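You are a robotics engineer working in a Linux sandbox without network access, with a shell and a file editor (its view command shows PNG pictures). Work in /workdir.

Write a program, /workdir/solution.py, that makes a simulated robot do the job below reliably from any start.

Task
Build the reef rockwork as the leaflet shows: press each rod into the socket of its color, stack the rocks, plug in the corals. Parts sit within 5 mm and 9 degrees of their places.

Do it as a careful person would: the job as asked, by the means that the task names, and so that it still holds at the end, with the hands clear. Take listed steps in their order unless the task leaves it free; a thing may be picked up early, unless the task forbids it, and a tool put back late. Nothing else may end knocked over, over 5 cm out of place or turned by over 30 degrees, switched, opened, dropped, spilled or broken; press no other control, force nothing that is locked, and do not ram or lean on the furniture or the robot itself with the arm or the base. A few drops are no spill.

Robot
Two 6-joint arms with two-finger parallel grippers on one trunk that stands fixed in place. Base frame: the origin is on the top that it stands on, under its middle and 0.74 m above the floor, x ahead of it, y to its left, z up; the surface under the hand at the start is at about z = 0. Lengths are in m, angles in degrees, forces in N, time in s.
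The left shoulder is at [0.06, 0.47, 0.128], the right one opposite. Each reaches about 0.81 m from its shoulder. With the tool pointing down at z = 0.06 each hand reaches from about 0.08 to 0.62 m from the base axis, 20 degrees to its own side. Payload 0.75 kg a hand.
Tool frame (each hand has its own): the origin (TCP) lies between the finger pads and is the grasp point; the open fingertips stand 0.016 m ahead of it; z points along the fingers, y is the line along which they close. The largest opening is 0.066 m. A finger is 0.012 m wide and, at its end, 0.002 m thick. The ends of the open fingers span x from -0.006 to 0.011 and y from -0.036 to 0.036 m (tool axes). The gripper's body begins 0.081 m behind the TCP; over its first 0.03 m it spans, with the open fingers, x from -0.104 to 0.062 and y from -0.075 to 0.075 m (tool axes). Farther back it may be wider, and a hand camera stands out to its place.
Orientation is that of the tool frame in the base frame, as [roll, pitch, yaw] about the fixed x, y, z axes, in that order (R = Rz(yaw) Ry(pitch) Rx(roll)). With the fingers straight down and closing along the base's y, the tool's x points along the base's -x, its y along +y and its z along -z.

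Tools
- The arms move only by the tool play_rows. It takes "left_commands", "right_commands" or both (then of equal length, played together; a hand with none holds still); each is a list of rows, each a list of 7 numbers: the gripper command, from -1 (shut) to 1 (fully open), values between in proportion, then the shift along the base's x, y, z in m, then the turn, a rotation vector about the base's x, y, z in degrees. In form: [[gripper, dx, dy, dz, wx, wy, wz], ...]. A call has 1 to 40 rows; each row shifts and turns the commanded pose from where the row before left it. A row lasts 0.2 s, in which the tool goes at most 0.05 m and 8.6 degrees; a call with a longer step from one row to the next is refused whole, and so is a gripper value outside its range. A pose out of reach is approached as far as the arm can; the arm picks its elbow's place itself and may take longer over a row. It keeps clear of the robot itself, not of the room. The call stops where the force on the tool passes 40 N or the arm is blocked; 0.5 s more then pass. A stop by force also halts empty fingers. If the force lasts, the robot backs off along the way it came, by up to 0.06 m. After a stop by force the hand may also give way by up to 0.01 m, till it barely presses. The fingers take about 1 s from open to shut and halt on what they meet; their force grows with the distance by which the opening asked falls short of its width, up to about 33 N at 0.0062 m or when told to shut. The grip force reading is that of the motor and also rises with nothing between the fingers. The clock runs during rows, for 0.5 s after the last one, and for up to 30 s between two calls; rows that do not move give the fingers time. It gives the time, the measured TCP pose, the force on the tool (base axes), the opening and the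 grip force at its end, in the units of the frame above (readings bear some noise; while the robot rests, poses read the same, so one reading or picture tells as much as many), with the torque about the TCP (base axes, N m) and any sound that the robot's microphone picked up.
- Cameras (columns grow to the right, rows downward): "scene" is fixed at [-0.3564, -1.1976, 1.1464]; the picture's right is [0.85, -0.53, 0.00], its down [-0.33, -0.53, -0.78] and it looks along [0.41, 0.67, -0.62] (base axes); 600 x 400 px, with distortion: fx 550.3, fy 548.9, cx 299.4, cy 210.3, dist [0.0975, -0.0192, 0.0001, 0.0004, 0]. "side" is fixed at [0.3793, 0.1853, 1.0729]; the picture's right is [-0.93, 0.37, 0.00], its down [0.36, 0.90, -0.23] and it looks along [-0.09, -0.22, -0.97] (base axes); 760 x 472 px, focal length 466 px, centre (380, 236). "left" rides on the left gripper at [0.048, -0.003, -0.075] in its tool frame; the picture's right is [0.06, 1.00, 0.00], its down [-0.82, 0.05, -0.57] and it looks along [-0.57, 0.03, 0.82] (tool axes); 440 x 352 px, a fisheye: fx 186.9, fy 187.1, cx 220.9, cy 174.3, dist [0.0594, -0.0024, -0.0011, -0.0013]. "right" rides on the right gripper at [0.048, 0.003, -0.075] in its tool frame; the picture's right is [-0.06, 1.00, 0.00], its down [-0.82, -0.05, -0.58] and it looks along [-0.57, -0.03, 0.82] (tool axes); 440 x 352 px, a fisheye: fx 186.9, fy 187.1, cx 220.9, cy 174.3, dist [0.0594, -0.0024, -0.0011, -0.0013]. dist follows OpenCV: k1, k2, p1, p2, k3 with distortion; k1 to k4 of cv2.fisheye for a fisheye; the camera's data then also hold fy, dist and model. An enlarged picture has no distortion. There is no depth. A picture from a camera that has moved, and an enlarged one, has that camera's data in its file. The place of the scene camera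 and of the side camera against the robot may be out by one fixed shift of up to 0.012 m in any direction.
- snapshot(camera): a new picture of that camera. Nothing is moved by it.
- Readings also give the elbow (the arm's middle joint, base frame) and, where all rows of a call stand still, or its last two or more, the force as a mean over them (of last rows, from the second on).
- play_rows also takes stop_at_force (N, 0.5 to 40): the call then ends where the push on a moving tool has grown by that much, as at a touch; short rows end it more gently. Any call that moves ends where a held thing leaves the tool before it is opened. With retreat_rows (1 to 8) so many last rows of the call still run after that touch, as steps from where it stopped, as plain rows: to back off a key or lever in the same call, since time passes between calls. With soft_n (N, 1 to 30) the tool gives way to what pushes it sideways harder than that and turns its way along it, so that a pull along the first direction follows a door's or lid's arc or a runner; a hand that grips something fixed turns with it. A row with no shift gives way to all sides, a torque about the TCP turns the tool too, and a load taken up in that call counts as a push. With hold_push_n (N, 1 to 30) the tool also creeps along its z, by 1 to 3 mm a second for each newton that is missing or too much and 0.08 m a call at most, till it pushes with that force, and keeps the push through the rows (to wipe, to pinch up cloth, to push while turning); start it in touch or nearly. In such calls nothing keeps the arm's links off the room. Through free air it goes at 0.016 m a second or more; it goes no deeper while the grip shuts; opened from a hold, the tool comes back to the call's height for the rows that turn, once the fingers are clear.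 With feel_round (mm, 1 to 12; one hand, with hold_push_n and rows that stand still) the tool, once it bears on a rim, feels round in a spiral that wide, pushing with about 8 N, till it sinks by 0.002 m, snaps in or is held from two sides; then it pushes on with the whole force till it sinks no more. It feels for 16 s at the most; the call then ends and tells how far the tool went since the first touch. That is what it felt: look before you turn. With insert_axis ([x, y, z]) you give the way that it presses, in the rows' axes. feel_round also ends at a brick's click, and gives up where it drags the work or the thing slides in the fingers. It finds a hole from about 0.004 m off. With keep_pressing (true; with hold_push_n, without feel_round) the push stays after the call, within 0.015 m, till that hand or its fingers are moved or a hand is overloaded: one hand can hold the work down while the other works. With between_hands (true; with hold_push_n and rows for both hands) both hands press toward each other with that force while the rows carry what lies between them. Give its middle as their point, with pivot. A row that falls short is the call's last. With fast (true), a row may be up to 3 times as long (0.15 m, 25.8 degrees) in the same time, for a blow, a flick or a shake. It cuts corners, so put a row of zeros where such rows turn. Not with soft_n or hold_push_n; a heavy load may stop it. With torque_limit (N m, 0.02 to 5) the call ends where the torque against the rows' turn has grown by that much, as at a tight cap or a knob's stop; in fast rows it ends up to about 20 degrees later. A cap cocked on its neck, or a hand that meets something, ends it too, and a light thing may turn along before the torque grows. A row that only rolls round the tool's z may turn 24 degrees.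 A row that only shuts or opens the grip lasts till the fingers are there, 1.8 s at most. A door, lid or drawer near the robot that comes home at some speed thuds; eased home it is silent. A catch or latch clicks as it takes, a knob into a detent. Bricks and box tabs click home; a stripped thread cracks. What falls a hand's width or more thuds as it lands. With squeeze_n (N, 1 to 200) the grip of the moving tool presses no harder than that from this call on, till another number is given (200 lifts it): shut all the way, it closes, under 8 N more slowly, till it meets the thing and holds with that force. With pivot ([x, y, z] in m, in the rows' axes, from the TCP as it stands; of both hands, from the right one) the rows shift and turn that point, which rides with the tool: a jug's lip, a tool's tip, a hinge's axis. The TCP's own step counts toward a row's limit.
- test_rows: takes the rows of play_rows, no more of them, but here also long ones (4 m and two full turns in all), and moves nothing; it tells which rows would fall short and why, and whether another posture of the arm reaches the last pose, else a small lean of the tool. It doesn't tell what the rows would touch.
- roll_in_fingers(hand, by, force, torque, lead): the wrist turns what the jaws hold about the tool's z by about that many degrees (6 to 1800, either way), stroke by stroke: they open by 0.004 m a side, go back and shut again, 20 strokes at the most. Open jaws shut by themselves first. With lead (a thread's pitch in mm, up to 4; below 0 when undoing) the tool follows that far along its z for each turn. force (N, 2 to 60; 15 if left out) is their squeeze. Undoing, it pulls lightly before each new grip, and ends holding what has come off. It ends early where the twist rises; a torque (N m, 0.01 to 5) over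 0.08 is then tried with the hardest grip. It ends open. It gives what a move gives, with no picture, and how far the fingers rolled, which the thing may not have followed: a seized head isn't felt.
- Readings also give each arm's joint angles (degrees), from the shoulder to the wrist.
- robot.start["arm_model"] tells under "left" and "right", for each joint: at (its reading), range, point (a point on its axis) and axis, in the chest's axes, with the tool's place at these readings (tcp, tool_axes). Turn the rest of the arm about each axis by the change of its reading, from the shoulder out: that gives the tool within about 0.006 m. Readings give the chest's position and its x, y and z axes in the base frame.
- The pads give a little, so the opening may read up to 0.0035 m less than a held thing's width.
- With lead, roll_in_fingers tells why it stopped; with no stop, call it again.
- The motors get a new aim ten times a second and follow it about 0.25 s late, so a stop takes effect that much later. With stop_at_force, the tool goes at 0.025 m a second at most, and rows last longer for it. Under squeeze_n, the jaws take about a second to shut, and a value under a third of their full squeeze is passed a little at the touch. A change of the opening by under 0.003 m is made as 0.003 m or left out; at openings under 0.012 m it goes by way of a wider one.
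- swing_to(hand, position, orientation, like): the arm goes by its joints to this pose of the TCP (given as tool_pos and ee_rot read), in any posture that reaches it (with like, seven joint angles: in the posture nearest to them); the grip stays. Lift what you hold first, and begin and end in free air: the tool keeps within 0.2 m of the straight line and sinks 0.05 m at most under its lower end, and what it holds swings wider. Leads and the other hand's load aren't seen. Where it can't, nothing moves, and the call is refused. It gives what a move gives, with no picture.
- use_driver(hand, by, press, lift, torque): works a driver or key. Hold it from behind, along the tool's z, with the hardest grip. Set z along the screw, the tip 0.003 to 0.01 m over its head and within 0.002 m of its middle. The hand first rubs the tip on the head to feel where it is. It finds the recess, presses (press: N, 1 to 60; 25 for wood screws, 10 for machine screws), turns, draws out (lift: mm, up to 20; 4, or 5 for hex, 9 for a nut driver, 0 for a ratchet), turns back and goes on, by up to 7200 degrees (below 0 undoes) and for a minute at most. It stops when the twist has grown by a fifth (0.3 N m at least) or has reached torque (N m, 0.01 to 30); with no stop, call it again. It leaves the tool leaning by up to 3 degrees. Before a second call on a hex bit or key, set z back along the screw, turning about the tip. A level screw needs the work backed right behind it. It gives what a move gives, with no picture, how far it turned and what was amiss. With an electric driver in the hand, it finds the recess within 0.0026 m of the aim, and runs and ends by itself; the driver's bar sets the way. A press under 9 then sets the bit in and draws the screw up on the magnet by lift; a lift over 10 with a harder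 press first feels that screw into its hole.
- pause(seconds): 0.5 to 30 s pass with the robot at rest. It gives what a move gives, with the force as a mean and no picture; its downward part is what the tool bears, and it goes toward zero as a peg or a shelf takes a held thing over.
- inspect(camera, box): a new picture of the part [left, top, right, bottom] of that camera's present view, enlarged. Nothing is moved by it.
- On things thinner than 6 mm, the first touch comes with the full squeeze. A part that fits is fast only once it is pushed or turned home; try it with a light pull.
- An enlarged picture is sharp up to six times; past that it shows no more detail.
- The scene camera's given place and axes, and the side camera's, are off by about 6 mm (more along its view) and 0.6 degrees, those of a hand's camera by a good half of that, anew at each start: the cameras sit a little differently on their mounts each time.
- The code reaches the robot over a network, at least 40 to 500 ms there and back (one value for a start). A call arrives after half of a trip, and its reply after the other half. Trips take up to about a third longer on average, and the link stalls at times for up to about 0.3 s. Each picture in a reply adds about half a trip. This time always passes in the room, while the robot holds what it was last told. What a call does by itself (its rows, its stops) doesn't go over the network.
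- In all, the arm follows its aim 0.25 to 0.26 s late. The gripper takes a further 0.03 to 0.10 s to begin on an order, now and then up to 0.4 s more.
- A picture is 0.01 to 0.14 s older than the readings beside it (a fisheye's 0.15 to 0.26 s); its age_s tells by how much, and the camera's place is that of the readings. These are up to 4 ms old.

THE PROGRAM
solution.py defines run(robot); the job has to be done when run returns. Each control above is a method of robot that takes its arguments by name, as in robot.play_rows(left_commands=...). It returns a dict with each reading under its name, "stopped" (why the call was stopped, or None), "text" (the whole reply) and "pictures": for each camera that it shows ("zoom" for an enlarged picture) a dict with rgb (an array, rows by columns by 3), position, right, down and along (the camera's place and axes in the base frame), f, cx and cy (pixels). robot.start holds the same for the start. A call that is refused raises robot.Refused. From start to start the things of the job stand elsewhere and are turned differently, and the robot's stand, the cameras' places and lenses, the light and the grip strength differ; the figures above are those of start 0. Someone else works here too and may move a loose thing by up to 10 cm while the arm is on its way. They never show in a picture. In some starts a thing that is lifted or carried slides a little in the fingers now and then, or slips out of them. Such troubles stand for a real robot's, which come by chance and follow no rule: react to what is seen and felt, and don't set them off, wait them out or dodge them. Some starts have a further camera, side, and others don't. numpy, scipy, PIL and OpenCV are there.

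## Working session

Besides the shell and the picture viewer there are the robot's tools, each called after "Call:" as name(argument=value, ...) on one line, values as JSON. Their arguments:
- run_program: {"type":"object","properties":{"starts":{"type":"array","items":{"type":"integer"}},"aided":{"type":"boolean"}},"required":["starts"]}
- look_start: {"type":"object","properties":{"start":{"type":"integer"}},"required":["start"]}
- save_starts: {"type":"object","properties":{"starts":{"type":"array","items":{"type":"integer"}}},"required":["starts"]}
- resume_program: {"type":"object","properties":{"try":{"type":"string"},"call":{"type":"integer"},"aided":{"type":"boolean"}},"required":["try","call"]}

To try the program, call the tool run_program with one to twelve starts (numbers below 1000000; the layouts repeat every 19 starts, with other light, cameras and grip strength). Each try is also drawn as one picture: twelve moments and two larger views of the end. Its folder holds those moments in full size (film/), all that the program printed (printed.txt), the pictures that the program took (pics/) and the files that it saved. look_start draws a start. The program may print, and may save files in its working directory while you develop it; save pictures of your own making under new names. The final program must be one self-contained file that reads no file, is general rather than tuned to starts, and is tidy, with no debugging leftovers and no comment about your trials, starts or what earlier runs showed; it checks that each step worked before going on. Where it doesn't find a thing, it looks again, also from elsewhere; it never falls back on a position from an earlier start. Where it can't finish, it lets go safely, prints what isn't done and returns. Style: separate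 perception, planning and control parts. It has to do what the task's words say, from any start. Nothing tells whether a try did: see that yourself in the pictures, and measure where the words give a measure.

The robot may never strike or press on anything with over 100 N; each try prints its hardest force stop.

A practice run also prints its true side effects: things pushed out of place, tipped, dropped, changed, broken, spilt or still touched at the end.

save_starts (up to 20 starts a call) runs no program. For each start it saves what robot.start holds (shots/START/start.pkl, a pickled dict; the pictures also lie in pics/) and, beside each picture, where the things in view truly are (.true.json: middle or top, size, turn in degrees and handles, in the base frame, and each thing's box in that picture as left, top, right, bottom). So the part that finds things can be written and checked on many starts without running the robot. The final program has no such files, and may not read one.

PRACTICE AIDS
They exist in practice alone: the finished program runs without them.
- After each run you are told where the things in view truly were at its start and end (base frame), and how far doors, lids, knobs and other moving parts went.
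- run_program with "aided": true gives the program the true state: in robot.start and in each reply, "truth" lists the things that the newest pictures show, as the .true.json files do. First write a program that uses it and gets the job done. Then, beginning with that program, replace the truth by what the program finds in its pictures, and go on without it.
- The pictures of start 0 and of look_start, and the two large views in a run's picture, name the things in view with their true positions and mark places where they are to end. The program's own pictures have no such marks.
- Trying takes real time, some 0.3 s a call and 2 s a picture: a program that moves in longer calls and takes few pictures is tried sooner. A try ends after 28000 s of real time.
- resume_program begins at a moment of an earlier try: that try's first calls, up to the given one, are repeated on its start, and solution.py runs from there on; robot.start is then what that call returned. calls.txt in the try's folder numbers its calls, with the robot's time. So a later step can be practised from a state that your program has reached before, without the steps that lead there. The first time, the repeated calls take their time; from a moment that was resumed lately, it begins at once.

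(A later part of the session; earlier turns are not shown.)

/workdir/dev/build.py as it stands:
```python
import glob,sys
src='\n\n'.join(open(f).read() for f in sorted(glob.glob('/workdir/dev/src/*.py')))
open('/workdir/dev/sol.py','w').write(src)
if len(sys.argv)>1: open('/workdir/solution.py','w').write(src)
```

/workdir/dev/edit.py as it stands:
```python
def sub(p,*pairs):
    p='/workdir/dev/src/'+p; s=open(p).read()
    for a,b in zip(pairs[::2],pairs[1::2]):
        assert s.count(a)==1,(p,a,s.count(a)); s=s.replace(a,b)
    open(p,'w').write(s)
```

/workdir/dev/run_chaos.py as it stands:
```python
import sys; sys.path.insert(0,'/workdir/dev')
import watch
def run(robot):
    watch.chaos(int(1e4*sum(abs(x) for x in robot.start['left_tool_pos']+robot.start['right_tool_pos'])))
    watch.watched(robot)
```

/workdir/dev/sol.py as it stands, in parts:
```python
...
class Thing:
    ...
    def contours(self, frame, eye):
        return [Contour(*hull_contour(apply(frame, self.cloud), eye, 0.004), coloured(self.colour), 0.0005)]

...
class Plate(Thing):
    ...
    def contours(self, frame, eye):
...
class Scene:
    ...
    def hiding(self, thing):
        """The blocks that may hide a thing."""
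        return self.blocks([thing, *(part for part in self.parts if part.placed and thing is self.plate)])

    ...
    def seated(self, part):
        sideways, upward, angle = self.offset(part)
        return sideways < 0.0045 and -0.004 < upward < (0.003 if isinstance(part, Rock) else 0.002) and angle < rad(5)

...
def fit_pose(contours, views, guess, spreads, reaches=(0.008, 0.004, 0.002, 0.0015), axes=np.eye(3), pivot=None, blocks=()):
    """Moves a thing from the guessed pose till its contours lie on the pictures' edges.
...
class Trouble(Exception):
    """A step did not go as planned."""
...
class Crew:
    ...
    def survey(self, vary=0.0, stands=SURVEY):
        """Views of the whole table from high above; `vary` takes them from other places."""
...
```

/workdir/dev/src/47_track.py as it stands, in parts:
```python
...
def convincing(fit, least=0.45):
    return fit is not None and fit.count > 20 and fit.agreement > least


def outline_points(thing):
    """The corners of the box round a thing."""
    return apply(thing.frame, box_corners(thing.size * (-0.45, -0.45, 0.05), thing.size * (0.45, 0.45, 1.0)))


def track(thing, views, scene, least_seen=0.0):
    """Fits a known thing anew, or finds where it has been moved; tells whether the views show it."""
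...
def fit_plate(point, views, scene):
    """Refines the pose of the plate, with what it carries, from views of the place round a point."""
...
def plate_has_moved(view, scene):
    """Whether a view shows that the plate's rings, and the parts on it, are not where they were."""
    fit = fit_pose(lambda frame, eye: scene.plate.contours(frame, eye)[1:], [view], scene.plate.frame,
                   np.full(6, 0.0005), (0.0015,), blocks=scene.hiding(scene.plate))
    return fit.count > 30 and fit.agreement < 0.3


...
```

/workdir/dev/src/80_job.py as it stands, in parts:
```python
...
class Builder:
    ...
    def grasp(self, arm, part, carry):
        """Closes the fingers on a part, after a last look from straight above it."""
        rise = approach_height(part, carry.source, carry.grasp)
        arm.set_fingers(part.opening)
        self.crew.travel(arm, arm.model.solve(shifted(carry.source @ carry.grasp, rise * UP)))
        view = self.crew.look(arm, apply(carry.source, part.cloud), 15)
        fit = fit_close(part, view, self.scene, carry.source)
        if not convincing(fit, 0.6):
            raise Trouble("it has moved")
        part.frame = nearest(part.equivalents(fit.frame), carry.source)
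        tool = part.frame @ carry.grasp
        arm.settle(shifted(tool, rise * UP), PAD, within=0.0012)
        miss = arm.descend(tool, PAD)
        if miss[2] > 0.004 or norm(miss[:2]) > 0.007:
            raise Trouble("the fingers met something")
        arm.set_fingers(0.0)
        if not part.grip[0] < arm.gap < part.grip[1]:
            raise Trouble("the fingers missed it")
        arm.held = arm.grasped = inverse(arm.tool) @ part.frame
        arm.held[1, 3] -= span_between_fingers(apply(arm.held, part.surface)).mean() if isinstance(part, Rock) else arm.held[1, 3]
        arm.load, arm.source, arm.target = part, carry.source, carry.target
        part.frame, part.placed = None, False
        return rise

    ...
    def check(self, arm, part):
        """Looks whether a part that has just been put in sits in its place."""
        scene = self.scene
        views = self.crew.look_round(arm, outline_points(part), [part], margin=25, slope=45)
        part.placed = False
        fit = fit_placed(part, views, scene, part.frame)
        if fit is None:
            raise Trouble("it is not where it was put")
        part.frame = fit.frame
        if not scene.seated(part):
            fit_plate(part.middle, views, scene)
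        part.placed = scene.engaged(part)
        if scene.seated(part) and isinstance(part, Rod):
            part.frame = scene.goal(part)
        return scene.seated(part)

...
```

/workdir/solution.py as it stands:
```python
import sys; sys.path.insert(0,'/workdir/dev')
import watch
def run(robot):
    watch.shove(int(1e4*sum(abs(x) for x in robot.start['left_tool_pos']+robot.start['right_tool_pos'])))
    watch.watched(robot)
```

```bash
cd /workdir/dev; python3 - <<'E'
from edit import sub
sub('47_track.py','''    """Whether a view shows that the plate's rings, and the parts on it, are not where they were."""
    fit = fit_pose(lambda frame, eye: scene.plate.contours(frame, eye)[1:], [view], scene.plate.frame,
                   np.full(6, 0.0005), (0.0015,), blocks=scene.hiding(scene.plate))
    return fit.count > 30 and fit.agreement < 0.3
''','''    """Whether a view shows that the plate, with the parts on it, is not where it was."""
    plate = scene.plate
    return refuted(fit_pose(plate.contours, [view], plate.frame, np.full(6, 0.0005), (0.0015,), blocks=scene.hiding(plate)), 0.38)
''','''def outline_points(thing):''','''def refuted(fit, least):
    """Whether enough of a thing's place is in view to tell that it is not there."""
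    return fit.count > 10 and fit.agreement < least


def outline_points(thing):''')
sub('80_job.py','''        if not convincing(fit, 0.6):
            raise Trouble("it has moved")''','''        if refuted(fit, 0.6):
            raise Trouble("it has moved")''',
'''        if fit is None:
            raise Trouble("it is not where it was put")
        part.frame = fit.frame
        if not scene.seated(part):
            fit_plate(part.middle, views, scene)
''','''        part.frame = part.frame if fit is None else fit.frame
        if (fit is None or not scene.seated(part)) and refuted(fit_plate(part.middle, views, scene), 0.25):
            part.frame = None
            track(scene.plate, self.crew.survey(), scene)
            raise Trouble("the plate has been moved")
        if fit is None:
            raise Trouble("it is not where it was put")
''')
E
python3 build.py; awk '$1>=140 && $1<=330' ../runs/039_start1031/trace.txt | grep -v "settle\|down\|held" | cut -c1-130 | sed -n 1,46p
```

```text
 148  280  SLID
 149  281 PRINT orange rod: it does not go in
 152  287 == orange rod real 452
 156  294  plate a0.00 s0.10 n57 err [-56.4 -19.6   0. ] tilt 0/0 yaw -1 [50, 51]
 156  294  supports FAIL
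 181  334  track plate a0.08 s0.85 n987 d [-1.9 24.1  0. ] err [-58.3   4.4   0. ] tilt 0/0 yaw -5 [52, 53, 54, 55, 56, 57, 58, 59
 181  334 locate plate a0.73 s0.89 n1059 err [-1.9  0.3  0. ] tilt 0/0 yaw 0 4s 
 186  353  plate a1.00 s0.10 n57 err [-1.8  0.7  0. ] tilt 0/0 yaw 0 [64, 65]
 189  356  SLID
 200  371 !! None ['heard: snap']
 207  383  built orange rod a0.98 s0.86 n221 d [0.2 0.2 0. ] err [-1.2  0.8  0. ] tilt 0/0 [68, 69]
 207  383  check True 0.0 0.0 0.0 TRUE [-0.  -0.7  0. ] t0
 207  383 == yellow rod real 595
 207  383  carry left pitch 20 roll 0  2s
 212  398  track yellow rod a0.96 s0.75 n126 d [-0.4 -0.5 -0.1] err [-1.1  0.6 -0.1] tilt 0/0 [70, 71]
 212  398  track plate a0.55 s0.19 n145 d [ 3.8 -0.7  0. ] err [2.  0.1 0. ] tilt 0/0 yaw 2 [70, 71]
 212  398  track holder a0.85 s0.60 n142 d [-0.1  0.4 -0.2]  [70, 71]
 212  398  track green rod a0.00 s0.00 n0 d [0. 0. 0.] err [-0.7  0.9  0. ] tilt 0/0 [70, 71]
 212  398  carry left pitch 20 roll 0  2s
 215  404  close a1.00 s0.74 n60 d [ 0.4 -0.2 -0.1] err [-0.9  0.4 -0.2] tilt 0/0 72
 223  416 SHOVE sight [-75.1 -11. ]
 227  425  plate a0.01 s0.11 n87 err [-70.1 -10.2   0. ] tilt 0/0 yaw 2 [74, 75]
 227  425  supports FAIL
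 252  466  track plate a0.09 s0.87 n1293 d [ 1.4 11.9  0. ] err [-75.6   1.6   0. ] tilt 0/0 yaw -1 [76, 77, 78, 79, 80, 81, 82, 8
 252  466 locate plate a0.81 s0.89 n1345 err [-1.9  0.2  0. ] tilt 0/0 yaw -0 4s 
 257  485  plate a1.00 s0.09 n70 err [-1.8  0.8  0. ] tilt 0/0 yaw 0 [88, 89]
 268  499 !! None ['heard: snap']
 275  512  built yellow rod a0.98 s0.80 n150 d [-0.2 -0.  -0.2] err [-2.3  0.7 -0.2] tilt 0/0 [92, 93]
 275  512  check True 0.0 0.0 0.0 TRUE [-0.   0.3  0. ] t0
 275  512 == green rod real 766
 275  512 SHOVE holder [42.5 64.6]
 276  512  accepts True
 276  512  carry left pitch -20 roll 0  2s
 281  524  track green rod a0.00 s0.78 n122 d [0. 0. 0.] err [44.2 63.9  0. ] tilt 0/0 [94, 95]
 281  524 locate green rod a0.90 s0.96 n150 err [-0.8  0.5 -0.3] tilt 0/0 0s [94, 95]
 281  524  track holder a0.06 s0.74 n176 d [ 8.6 -0.  -0.1]  [94, 95]
 281  524 locate holder a0.81 s0.87 n194  0s [94, 95]
 282  524  accepts True
 282  524  carry left pitch 20 roll 0  2s
 286  536  track green rod a0.96 s0.78 n151 d [ 1.4  0.1 -0.5] err [ 0.   0.7 -0.5] tilt 1/0 [96, 97]
 286  536  track holder a0.99 s0.37 n89 d [ 0.4  0.2 -0.7]  [96, 97]
 287  536  accepts True
 287  536  carry left pitch 20 roll 0  2s
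 291  551  close a0.99 s0.77 n71 d [-1.2  0.1 -0.4] err [-1.1  0.9 -0.9] tilt 1/0 98
 302  576  plate a1.00 s0.14 n122 err [-2.4  1.1  0. ] tilt 0/0 yaw 0 [100, 101]
 316  598 !! None ['heard: snap']
```

Call:
run_program(starts=[1037,1039], aided=true)

```text
start 1037: the program ran to its end; ended at 905 s after 477 calls; force stops 0; side effects: none; picture: runs/040_start1037/film.png
truly, at the start (base frame, m): rock base plate middle [0.241, 0.089, 0.009], turned -82.0 degrees; white rock middle [0.407, -0.002, 0.021], turned 14.0 degrees; beige rock middle [0.067, -0.233, 0.021], turned 47.0 degrees; purple rock middle [0.109, -0.132, 0.025], turned 16.0 degrees; pink rock middle [0.378, 0.109, 0.016], turned -59.0 degrees; grey rock middle [0.465, 0.4, 0.018], turned -29.0 degrees; long arch rock middle [0.334, 0.354, 0.015], turned -92.0 degrees; teal staghorn coral middle [0.448, -0.135, 0.028], turned -1.0 degrees; orange polyp coral middle [0.392, -0.249, 0.019], turned -107.0 degrees; green brain coral middle [0.255, -0.418, 0.022], turned -1.0 degrees; orange rod middle [0.201, 0.364, 0.06], turned -104.0 degrees; yellow rod middle [0.188, 0.311, 0.044], turned -104.0 degrees; green rod middle [0.215, 0.418, 0.051], turned -104.0 degrees; frag holder middle [0.33, -0.24, 0.014], turned -90.0 degrees; leaflet middle [0.612, 0.093, 0.133], turned -84.0 degrees; rod holder middle [0.201, 0.364, 0.014], turned -104.0 degrees
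truly, at the end (base frame, m): rock base plate middle [0.241, 0.089, 0.009], turned -83.0 degrees; white rock middle [0.228, 0.182, 0.039], turned -84.0 degrees; beige rock middle [0.241, 0.073, 0.039], turned -81.0 degrees; purple rock middle [0.109, -0.132, 0.025], turned 16.0 degrees; pink rock middle [0.378, 0.109, 0.016], turned -59.0 degrees; grey rock middle [0.465, 0.4, 0.018], turned -29.0 degrees; long arch rock middle [0.334, 0.354, 0.015], turned -92.0 degrees; teal staghorn coral middle [0.448, -0.135, 0.028], turned -1.0 degrees; orange polyp coral middle [0.392, -0.249, 0.019], turned -107.0 degrees; green brain coral middle [0.255, -0.418, 0.022], turned -1.0 degrees; orange rod middle [0.229, 0.183, 0.056], turned -141.0 degrees; yellow rod middle [0.243, 0.074, 0.04], turned -112.0 degrees; green rod middle [0.255, -0.015, 0.047], turned -174.0 degrees; rod holder middle [0.201, 0.365, 0.014], turned -105.0 degrees; frag holder middle [0.33, -0.24, 0.014], turned -90.0 degrees
323 beige rock: stopped in row 22 (right hand): the held thing left the tool
473 Stopped: test ends here
477 Not done: purple rock, long arch rock, pink rock, grey rock, teal staghorn coral, orange polyp coral, green brain coral.
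calls 477 real 1046 cpu 138

start 1039: the program ran to its end; ended at 840 s after 393 calls; force stops 0; side effects: none; picture: runs/040_start1039/film.png
truly, at the start (base frame, m): rock base plate middle [0.148, -0.005, 0.009], turned -88.0 degrees; white rock middle [0.228, -0.226, 0.021], turned 94.0 degrees; beige rock middle [0.394, 0.061, 0.021], turned 29.0 degrees; purple rock middle [0.15, -0.328, 0.025], turned 6.0 degrees; pink rock middle [0.098, 0.265, 0.016], turned -120.0 degrees; grey rock middle [0.388, 0.217, 0.018], turned 113.0 degrees; long arch rock middle [0.411, 0.581, 0.015], turned -48.0 degrees; teal staghorn coral middle [0.439, -0.096, 0.028], turned 142.0 degrees; orange polyp coral middle [0.318, -0.051, 0.019], turned 72.0 degrees; green brain coral middle [0.291, -0.004, 0.022], turned 87.0 degrees; orange rod middle [0.258, 0.383, 0.06], turned -113.0 degrees; yellow rod middle [0.236, 0.332, 0.044], turned -113.0 degrees; green rod middle [0.28, 0.433, 0.051], turned -113.0 degrees; frag holder middle [0.412, -0.171, 0.014], turned -74.0 degrees; rod holder middle [0.258, 0.383, 0.014], turned -113.0 degrees; leaflet middle [0.619, 0.107, 0.133], turned -100.0 degrees
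truly, at the end (base frame, m): rock base plate middle [0.148, -0.005, 0.009], turned -88.0 degrees; white rock middle [0.142, 0.088, 0.039], turned -87.0 degrees; beige rock middle [0.148, -0.022, 0.039], turned -87.0 degrees; purple rock middle [0.15, -0.328, 0.025], turned 6.0 degrees; pink rock middle [0.098, 0.265, 0.016], turned -120.0 degrees; grey rock middle [0.388, 0.217, 0.018], turned 113.0 degrees; long arch rock middle [0.411, 0.581, 0.015], turned -48.0 degrees; teal staghorn coral middle [0.439, -0.096, 0.028], turned 142.0 degrees; orange polyp coral middle [0.318, -0.051, 0.019], turned 72.0 degrees; green brain coral middle [0.291, -0.004, 0.022], turned 87.0 degrees; orange rod middle [0.144, 0.089, 0.056], turned -169.0 degrees; yellow rod middle [0.148, -0.02, 0.04], turned -146.0 degrees; green rod middle [0.152, -0.11, 0.047], turned 168.0 degrees; rod holder middle [0.258, 0.385, 0.014], turned -113.0 degrees
389 Stopped: test ends here
393 Not done: purple rock, long arch rock, pink rock, grey rock, teal staghorn coral, orange polyp coral, green brain coral.
calls 393 real 933 cpu 106
```

```bash
cd /workdir; grep -h "SHOVE\|MOVED\|does not go" runs/040*/trace.txt | cut -c1-60; cp dev/run_chaos.py solution.py
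```

```text
  92  211 SHOVE hover [-40.1  64.1]
  94  215  PLATE MOVED 39
 162  331 SHOVE sight [-48.5  -7.1]
 215  421 SHOVE holder [-30.3  51.3]
 318  606 SHOVE sight [-54.4 -31.8]
  95  237 SHOVE hover [-33.9  50.3]
  97  241  PLATE MOVED 42
 164  376 SHOVE sight [-15.6  38.9]
 218  480 SHOVE holder [-67.9 -14.9]
 331  708 SHOVE sight [-35.4 -59.8]
```

Call:
run_program(starts=[1044,1046,1049,1055], aided=true)

```text
start 1044: the program ran to its end; ended at 3121 s after 1709 calls; force stops 2, the hardest at 58 N; side effects: none; picture: runs/041_start1044/film.png
truly, at the start (base frame, m): rock base plate middle [0.166, 0.048, 0.009], turned -93.0 degrees; white rock middle [0.107, -0.173, 0.021], turned 20.0 degrees; beige rock middle [0.391, -0.448, 0.021], turned -41.0 degrees; purple rock middle [-0.003, -0.174, 0.025], turned -171.0 degrees; pink rock middle [0.358, -0.009, 0.016], turned -157.0 degrees; grey rock middle [0.47, 0.386, 0.018], turned 121.0 degrees; long arch rock middle [0.338, 0.194, 0.015], turned -96.0 degrees; teal staghorn coral middle [0.228, -0.474, 0.028], turned 23.0 degrees; orange polyp coral middle [0.204, -0.349, 0.019], turned -87.0 degrees; green brain coral middle [0.345, -0.271, 0.032], turned 145.0 degrees; orange rod middle [0.189, 0.32, 0.06], turned -115.0 degrees; yellow rod middle [0.165, 0.27, 0.044], turned -115.0 degrees; green rod middle [0.212, 0.369, 0.051], turned -115.0 degrees; frag holder middle [0.389, -0.215, 0.014], turned -110.0 degrees; rod holder middle [0.189, 0.32, 0.014], turned -115.0 degrees; leaflet middle [0.612, 0.046, 0.133], turned -95.0 degrees
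truly, at the end (base frame, m): rock base plate middle [0.166, 0.048, 0.009], turned -93.0 degrees; white rock middle [0.169, 0.143, 0.039], turned -92.0 degrees; beige rock middle [0.164, 0.032, 0.039], turned -93.0 degrees; purple rock middle [0.161, -0.056, 0.043], turned -93.0 degrees; pink rock middle [0.173, 0.142, 0.106], turned -95.0 degrees; grey rock middle [0.267, 0.374, 0.022], turned -10.0 degrees; long arch rock middle [0.168, 0.087, 0.075], turned -94.0 degrees; teal staghorn coral middle [0.172, 0.142, 0.135], turned -149.0 degrees; orange polyp coral middle [0.165, 0.031, 0.094], turned -51.0 degrees; green brain coral middle [0.271, 0.403, 0.015], turned 161.0 degrees; orange rod middle [0.171, 0.142, 0.056], turned -140.0 degrees; yellow rod middle [0.165, 0.033, 0.04], turned 119.0 degrees; green rod middle [0.161, -0.057, 0.047], turned -161.0 degrees; rod holder middle [0.211, 0.395, 0.014], turned -113.0 degrees; frag holder middle [0.389, -0.215, 0.014], turned -110.0 degrees
90 orange rod: dropped on purpose
193 yellow rod: dropped on purpose
322 green rod: dropped on purpose
584 pink rock: it has moved
649 grey rock: dropped on purpose
705 grey rock: it has moved
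714 grey rock: the right arm fell short
929 green brain coral: dropped on purpose
1008 green brain coral: it is not where it was put
1115 green brain coral: its place was not found
1233 green brain coral: its place was not found
1325 green brain coral: its place was not found
1415 green brain coral: its place was not found
1419 left arm: stopped in row 7 (left hand): the force on the tool passed its limit at 58 N (the readings are from after the stop)
1510 green brain coral: its place was not found
1524 green brain coral: stopped in row 7 (left hand): the held thing left the tool
1573 green brain coral: it has moved
1587 green brain coral: it has moved
1599 green brain coral: it has moved
1612 green brain coral: it has moved
1621 green brain coral: it is not where it was
1675 green brain coral: stopped in row 20 (left hand): the force on the tool passed its limit at 46 N (the readings are from after the stop)
1687 green brain coral: its place is out of reach with this grip
1702 green brain coral: it has moved
1705 Stopped: the green brain coral could not be put in
1709 Not done: green brain coral.
calls 1709 real 3964 cpu 445

start 1046: the program ran to its end; ended at 1499 s after 800 calls; force stops 0; side effects: none; picture: runs/041_start1046/film.png
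truly, at the start (base frame, m): rock base plate middle [0.321, 0.067, 0.009], turned -128.0 degrees; white rock middle [0.078, -0.131, 0.021], turned -41.0 degrees; beige rock middle [0.164, -0.341, 0.021], turned 66.0 degrees; purple rock middle [0.424, -0.259, 0.025], turned -59.0 degrees; pink rock middle [0.363, 0.326, 0.016], turned 30.0 degrees; grey rock middle [0.522, 0.392, 0.018], turned 96.0 degrees; long arch rock middle [0.279, 0.544, 0.015], turned -14.0 degrees; teal staghorn coral middle [0.259, -0.27, 0.028], turned 62.0 degrees; orange polyp coral middle [0.11, 0.047, 0.019], turned -55.0 degrees; green brain coral middle [0.25, -0.415, 0.022], turned -19.0 degrees; orange rod middle [0.191, 0.35, 0.06], turned -115.0 degrees; yellow rod middle [0.168, 0.3, 0.044], turned -115.0 degrees; green rod middle [0.215, 0.399, 0.051], turned -115.0 degrees; frag holder middle [0.33, -0.24, 0.014], turned -90.0 degrees; rod holder middle [0.191, 0.35, 0.014], turned -115.0 degrees; leaflet middle [0.586, 0.105, 0.133], turned -87.0 degrees
truly, at the end (base frame, m): rock base plate middle [0.321, 0.067, 0.009], turned -128.0 degrees; white rock middle [0.377, 0.143, 0.039], turned -127.0 degrees; beige rock middle [0.311, 0.057, 0.039], turned -126.0 degrees; purple rock middle [0.257, -0.016, 0.043], turned -128.0 degrees; pink rock middle [0.379, 0.143, 0.106], turned -128.0 degrees; grey rock middle [0.467, 0.104, 0.018], turned 87.0 degrees; long arch rock middle [0.346, 0.099, 0.075], turned -128.0 degrees; teal staghorn coral middle [0.259, -0.27, 0.028], turned 62.0 degrees; orange polyp coral middle [0.11, 0.047, 0.019], turned -55.0 degrees; green brain coral middle [0.25, -0.415, 0.022], turned -19.0 degrees; orange rod middle [0.379, 0.143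, 0.056], turned -129.0 degrees; yellow rod middle [0.312, 0.056, 0.04], turned -86.0 degrees; green rod middle [0.257, -0.015, 0.047], turned 68.0 degrees; rod holder middle [0.191, 0.352, 0.014], turned -115.0 degrees; frag holder middle [0.332, -0.242, 0.014], turned -91.0 degrees
177 green rod: dropped on purpose
317 beige rock: stopped in row 15 (right hand): the held thing left the tool
392 beige rock: dropped on purpose
654 grey rock: dropped on purpose
696 grey rock: no arm can take it
703 grey rock: no arm can take it
710 grey rock: no arm can take it
717 grey rock: no arm can take it
724 grey rock: no arm can take it
731 grey rock: no arm can take it
738 grey rock: no arm can take it
745 grey rock: no arm can take it
752 grey rock: no arm can take it
759 grey rock: no arm can take it
766 grey rock: no arm can take it
773 grey rock: no arm can take it
780 grey rock: no arm can take it
787 grey rock: no arm can take it
794 grey rock: no arm can take it
797 Stopped: the grey rock could not be put in
800 Not done: grey rock, teal staghorn coral, orange polyp coral, green brain coral.
calls 800 real 1717 cpu 231

start 1049: the program ran to its end; ended at 2367 s after 1147 calls; force stops 0; side effects: none; picture: runs/041_start1049/film.png
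truly, at the start (base frame, m): rock base plate middle [0.248, -0.017, 0.009], turned -93.0 degrees; white rock middle [0.1, -0.294, 0.021], turned -3.0 degrees; beige rock middle [0.235, -0.346, 0.021], turned 14.0 degrees; purple rock middle [0.245, -0.462, 0.025], turned -95.0 degrees; pink rock middle [0.383, 0.012, 0.016], turned 136.0 degrees; grey rock middle [0.494, 0.24, 0.018], turned 8.0 degrees; long arch rock middle [0.298, 0.338, 0.015], turned 92.0 degrees; teal staghorn coral middle [0.336, -0.279, 0.028], turned 11.0 degrees; orange polyp coral middle [0.149, -0.17, 0.019], turned -2.0 degrees; green brain coral middle [0.452, -0.263, 0.022], turned -173.0 degrees; orange rod middle [0.074, 0.195, 0.06], turned -104.0 degrees; yellow rod middle [0.06, 0.142, 0.044], turned -104.0 degrees; green rod middle [0.087, 0.248, 0.051], turned -104.0 degrees; frag holder middle [0.342, -0.376, 0.014], turned -97.0 degrees; leaflet middle [0.608, -0.16, 0.133], turned -85.0 degrees; rod holder middle [0.074, 0.195, 0.014], turned -104.0 degrees
truly, at the end (base frame, m): rock base plate middle [0.248, -0.017, 0.009], turned -93.0 degrees; white rock middle [0.251, 0.077, 0.039], turned -92.0 degrees; beige rock middle [0.247, -0.034, 0.039], turned -94.0 degrees; purple rock middle [0.242, -0.12, 0.043], turned -93.0 degrees; pink rock middle [0.253, 0.077, 0.106], turned -92.0 degrees; grey rock middle [0.244, -0.123, 0.086], turned -93.0 degrees; long arch rock middle [0.251, 0.022, 0.075], turned 87.0 degrees; teal staghorn coral middle [0.252, 0.077, 0.135], turned -13.0 degrees; orange polyp coral middle [0.248, -0.032, 0.094], turned 26.0 degrees; green brain coral middle [0.243, -0.123, 0.111], turned -147.0 degrees; orange rod middle [0.253, 0.077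, 0.056], turned -94.0 degrees; yellow rod middle [0.247, -0.032, 0.04], turned -126.0 degrees; green rod middle [0.242, -0.122, 0.047], turned 88.0 degrees; frag holder middle [0.342, -0.376, 0.014], turned -97.0 degrees
96 orange rod: dropped on purpose
243 green rod: dropped on purpose
358 green rod: it does not go in
423 green rod: it does not go in
452 green rod: the fingers met something
470 green rod: the fingers met something
487 green rod: the fingers met something
640 purple rock: dropped on purpose
790 long arch rock: dropped on purpose
1147 The rockwork is built.
calls 1147 real 2652 cpu 201

start 1055: the program ran to its end; ended at 856 s after 418 calls; force stops 0; side effects: none; picture: runs/041_start1055/film.png
truly, at the start (base frame, m): rock base plate middle [0.244, 0.05, 0.009], turned -89.0 degrees; white rock middle [0.4, -0.047, 0.021], turned 76.0 degrees; beige rock middle [0.432, -0.228, 0.021], turned -180.0 degrees; purple rock middle [0.075, -0.229, 0.025], turned -126.0 degrees; pink rock middle [0.464, 0.437, 0.016], turned 18.0 degrees; grey rock middle [0.356, 0.451, 0.018], turned -21.0 degrees; long arch rock middle [0.351, 0.304, 0.015], turned -28.0 degrees; teal staghorn coral middle [0.295, -0.388, 0.028], turned -110.0 degrees; orange polyp coral middle [0.233, -0.373, 0.019], turned 28.0 degrees; green brain coral middle [0.117, -0.006, 0.022], turned 113.0 degrees; orange rod middle [0.113, 0.265, 0.06], turned -98.0 degrees; yellow rod middle [0.104, 0.21, 0.044], turned -98.0 degrees; green rod middle [0.121, 0.319, 0.051], turned -98.0 degrees; leaflet middle [0.569, 0.166, 0.133], turned -95.0 degrees; rod holder middle [0.113, 0.265, 0.014], turned -98.0 degrees; frag holder middle [0.33, -0.24, 0.014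], turned -90.0 degrees
truly, at the end (base frame, m): rock base plate middle [0.244, 0.05, 0.009], turned -89.0 degrees; white rock middle [0.462, 0.216, 0.027], turned -56.0 degrees; beige rock middle [0.432, -0.228, 0.021], turned -180.0 degrees; purple rock middle [0.075, -0.229, 0.025], turned -126.0 degrees; pink rock middle [0.464, 0.437, 0.016], turned 18.0 degrees; grey rock middle [0.356, 0.451, 0.018], turned -21.0 degrees; long arch rock middle [0.351, 0.304, 0.015], turned -28.0 degrees; teal staghorn coral middle [0.295, -0.388, 0.028], turned -110.0 degrees; orange polyp coral middle [0.233, -0.373, 0.019], turned 28.0 degrees; green brain coral middle [0.117, -0.006, 0.022], turned 113.0 degrees; orange rod middle [0.242, 0.145, 0.056], turned -75.0 degrees; yellow rod middle [0.244, 0.035, 0.04], turned -88.0 degrees; green rod middle [0.246, -0.055, 0.047], turned -103.0 degrees; frag holder middle [0.33, -0.24, 0.014], turned -90.0 degrees; rod holder middle [0.112, 0.267, 0.014], turned -99.0 degrees
212 white rock: dropped on purpose
265 white rock: it slipped out of the fingers
308 white rock: no arm can take it
315 white rock: no arm can take it
324 white rock: it has moved
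331 white rock: no arm can take it
338 white rock: no arm can take it
345 white rock: no arm can take it
352 white rock: no arm can take it
359 white rock: no arm can take it
368 white rock: it has moved
377 white rock: it has moved
386 white rock: it has moved
395 white rock: it has moved
402 white rock: no arm can take it
411 white rock: it has moved
414 Stopped: the white rock could not be put in
418 Not done: white rock, beige rock, purple rock, long arch rock, pink rock, grey rock, teal staghorn coral, orange polyp coral, green brain coral.
calls 418 real 991 cpu 158
```

```bash
cd /workdir && ls runs | tail -10 && wc -l dev/src/*.py
```

```text
039_start1030
039_start1031
039_start1037
039_start1038
040_start1037
040_start1039
041_start1044
041_start1046
041_start1049
041_start1055
    13 dev/src/00_head.py
    71 dev/src/10_kit.py
   164 dev/src/20_geometry.py
    39 dev/src/22_block.py
   141 dev/src/25_camera.py
   375 dev/src/28_parts.py
    92 dev/src/30_view.py
   150 dev/src/35_contour.py
    90 dev/src/40_plate.py
   133 dev/src/45_search.py
   117 dev/src/47_track.py
   138 dev/src/50_space.py
    79 dev/src/55_looks.py
   304 dev/src/60_grasps.py
   218 dev/src/70_arm.py
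   150 dev/src/75_crew.py
   348 dev/src/80_job.py
  2622 total
```

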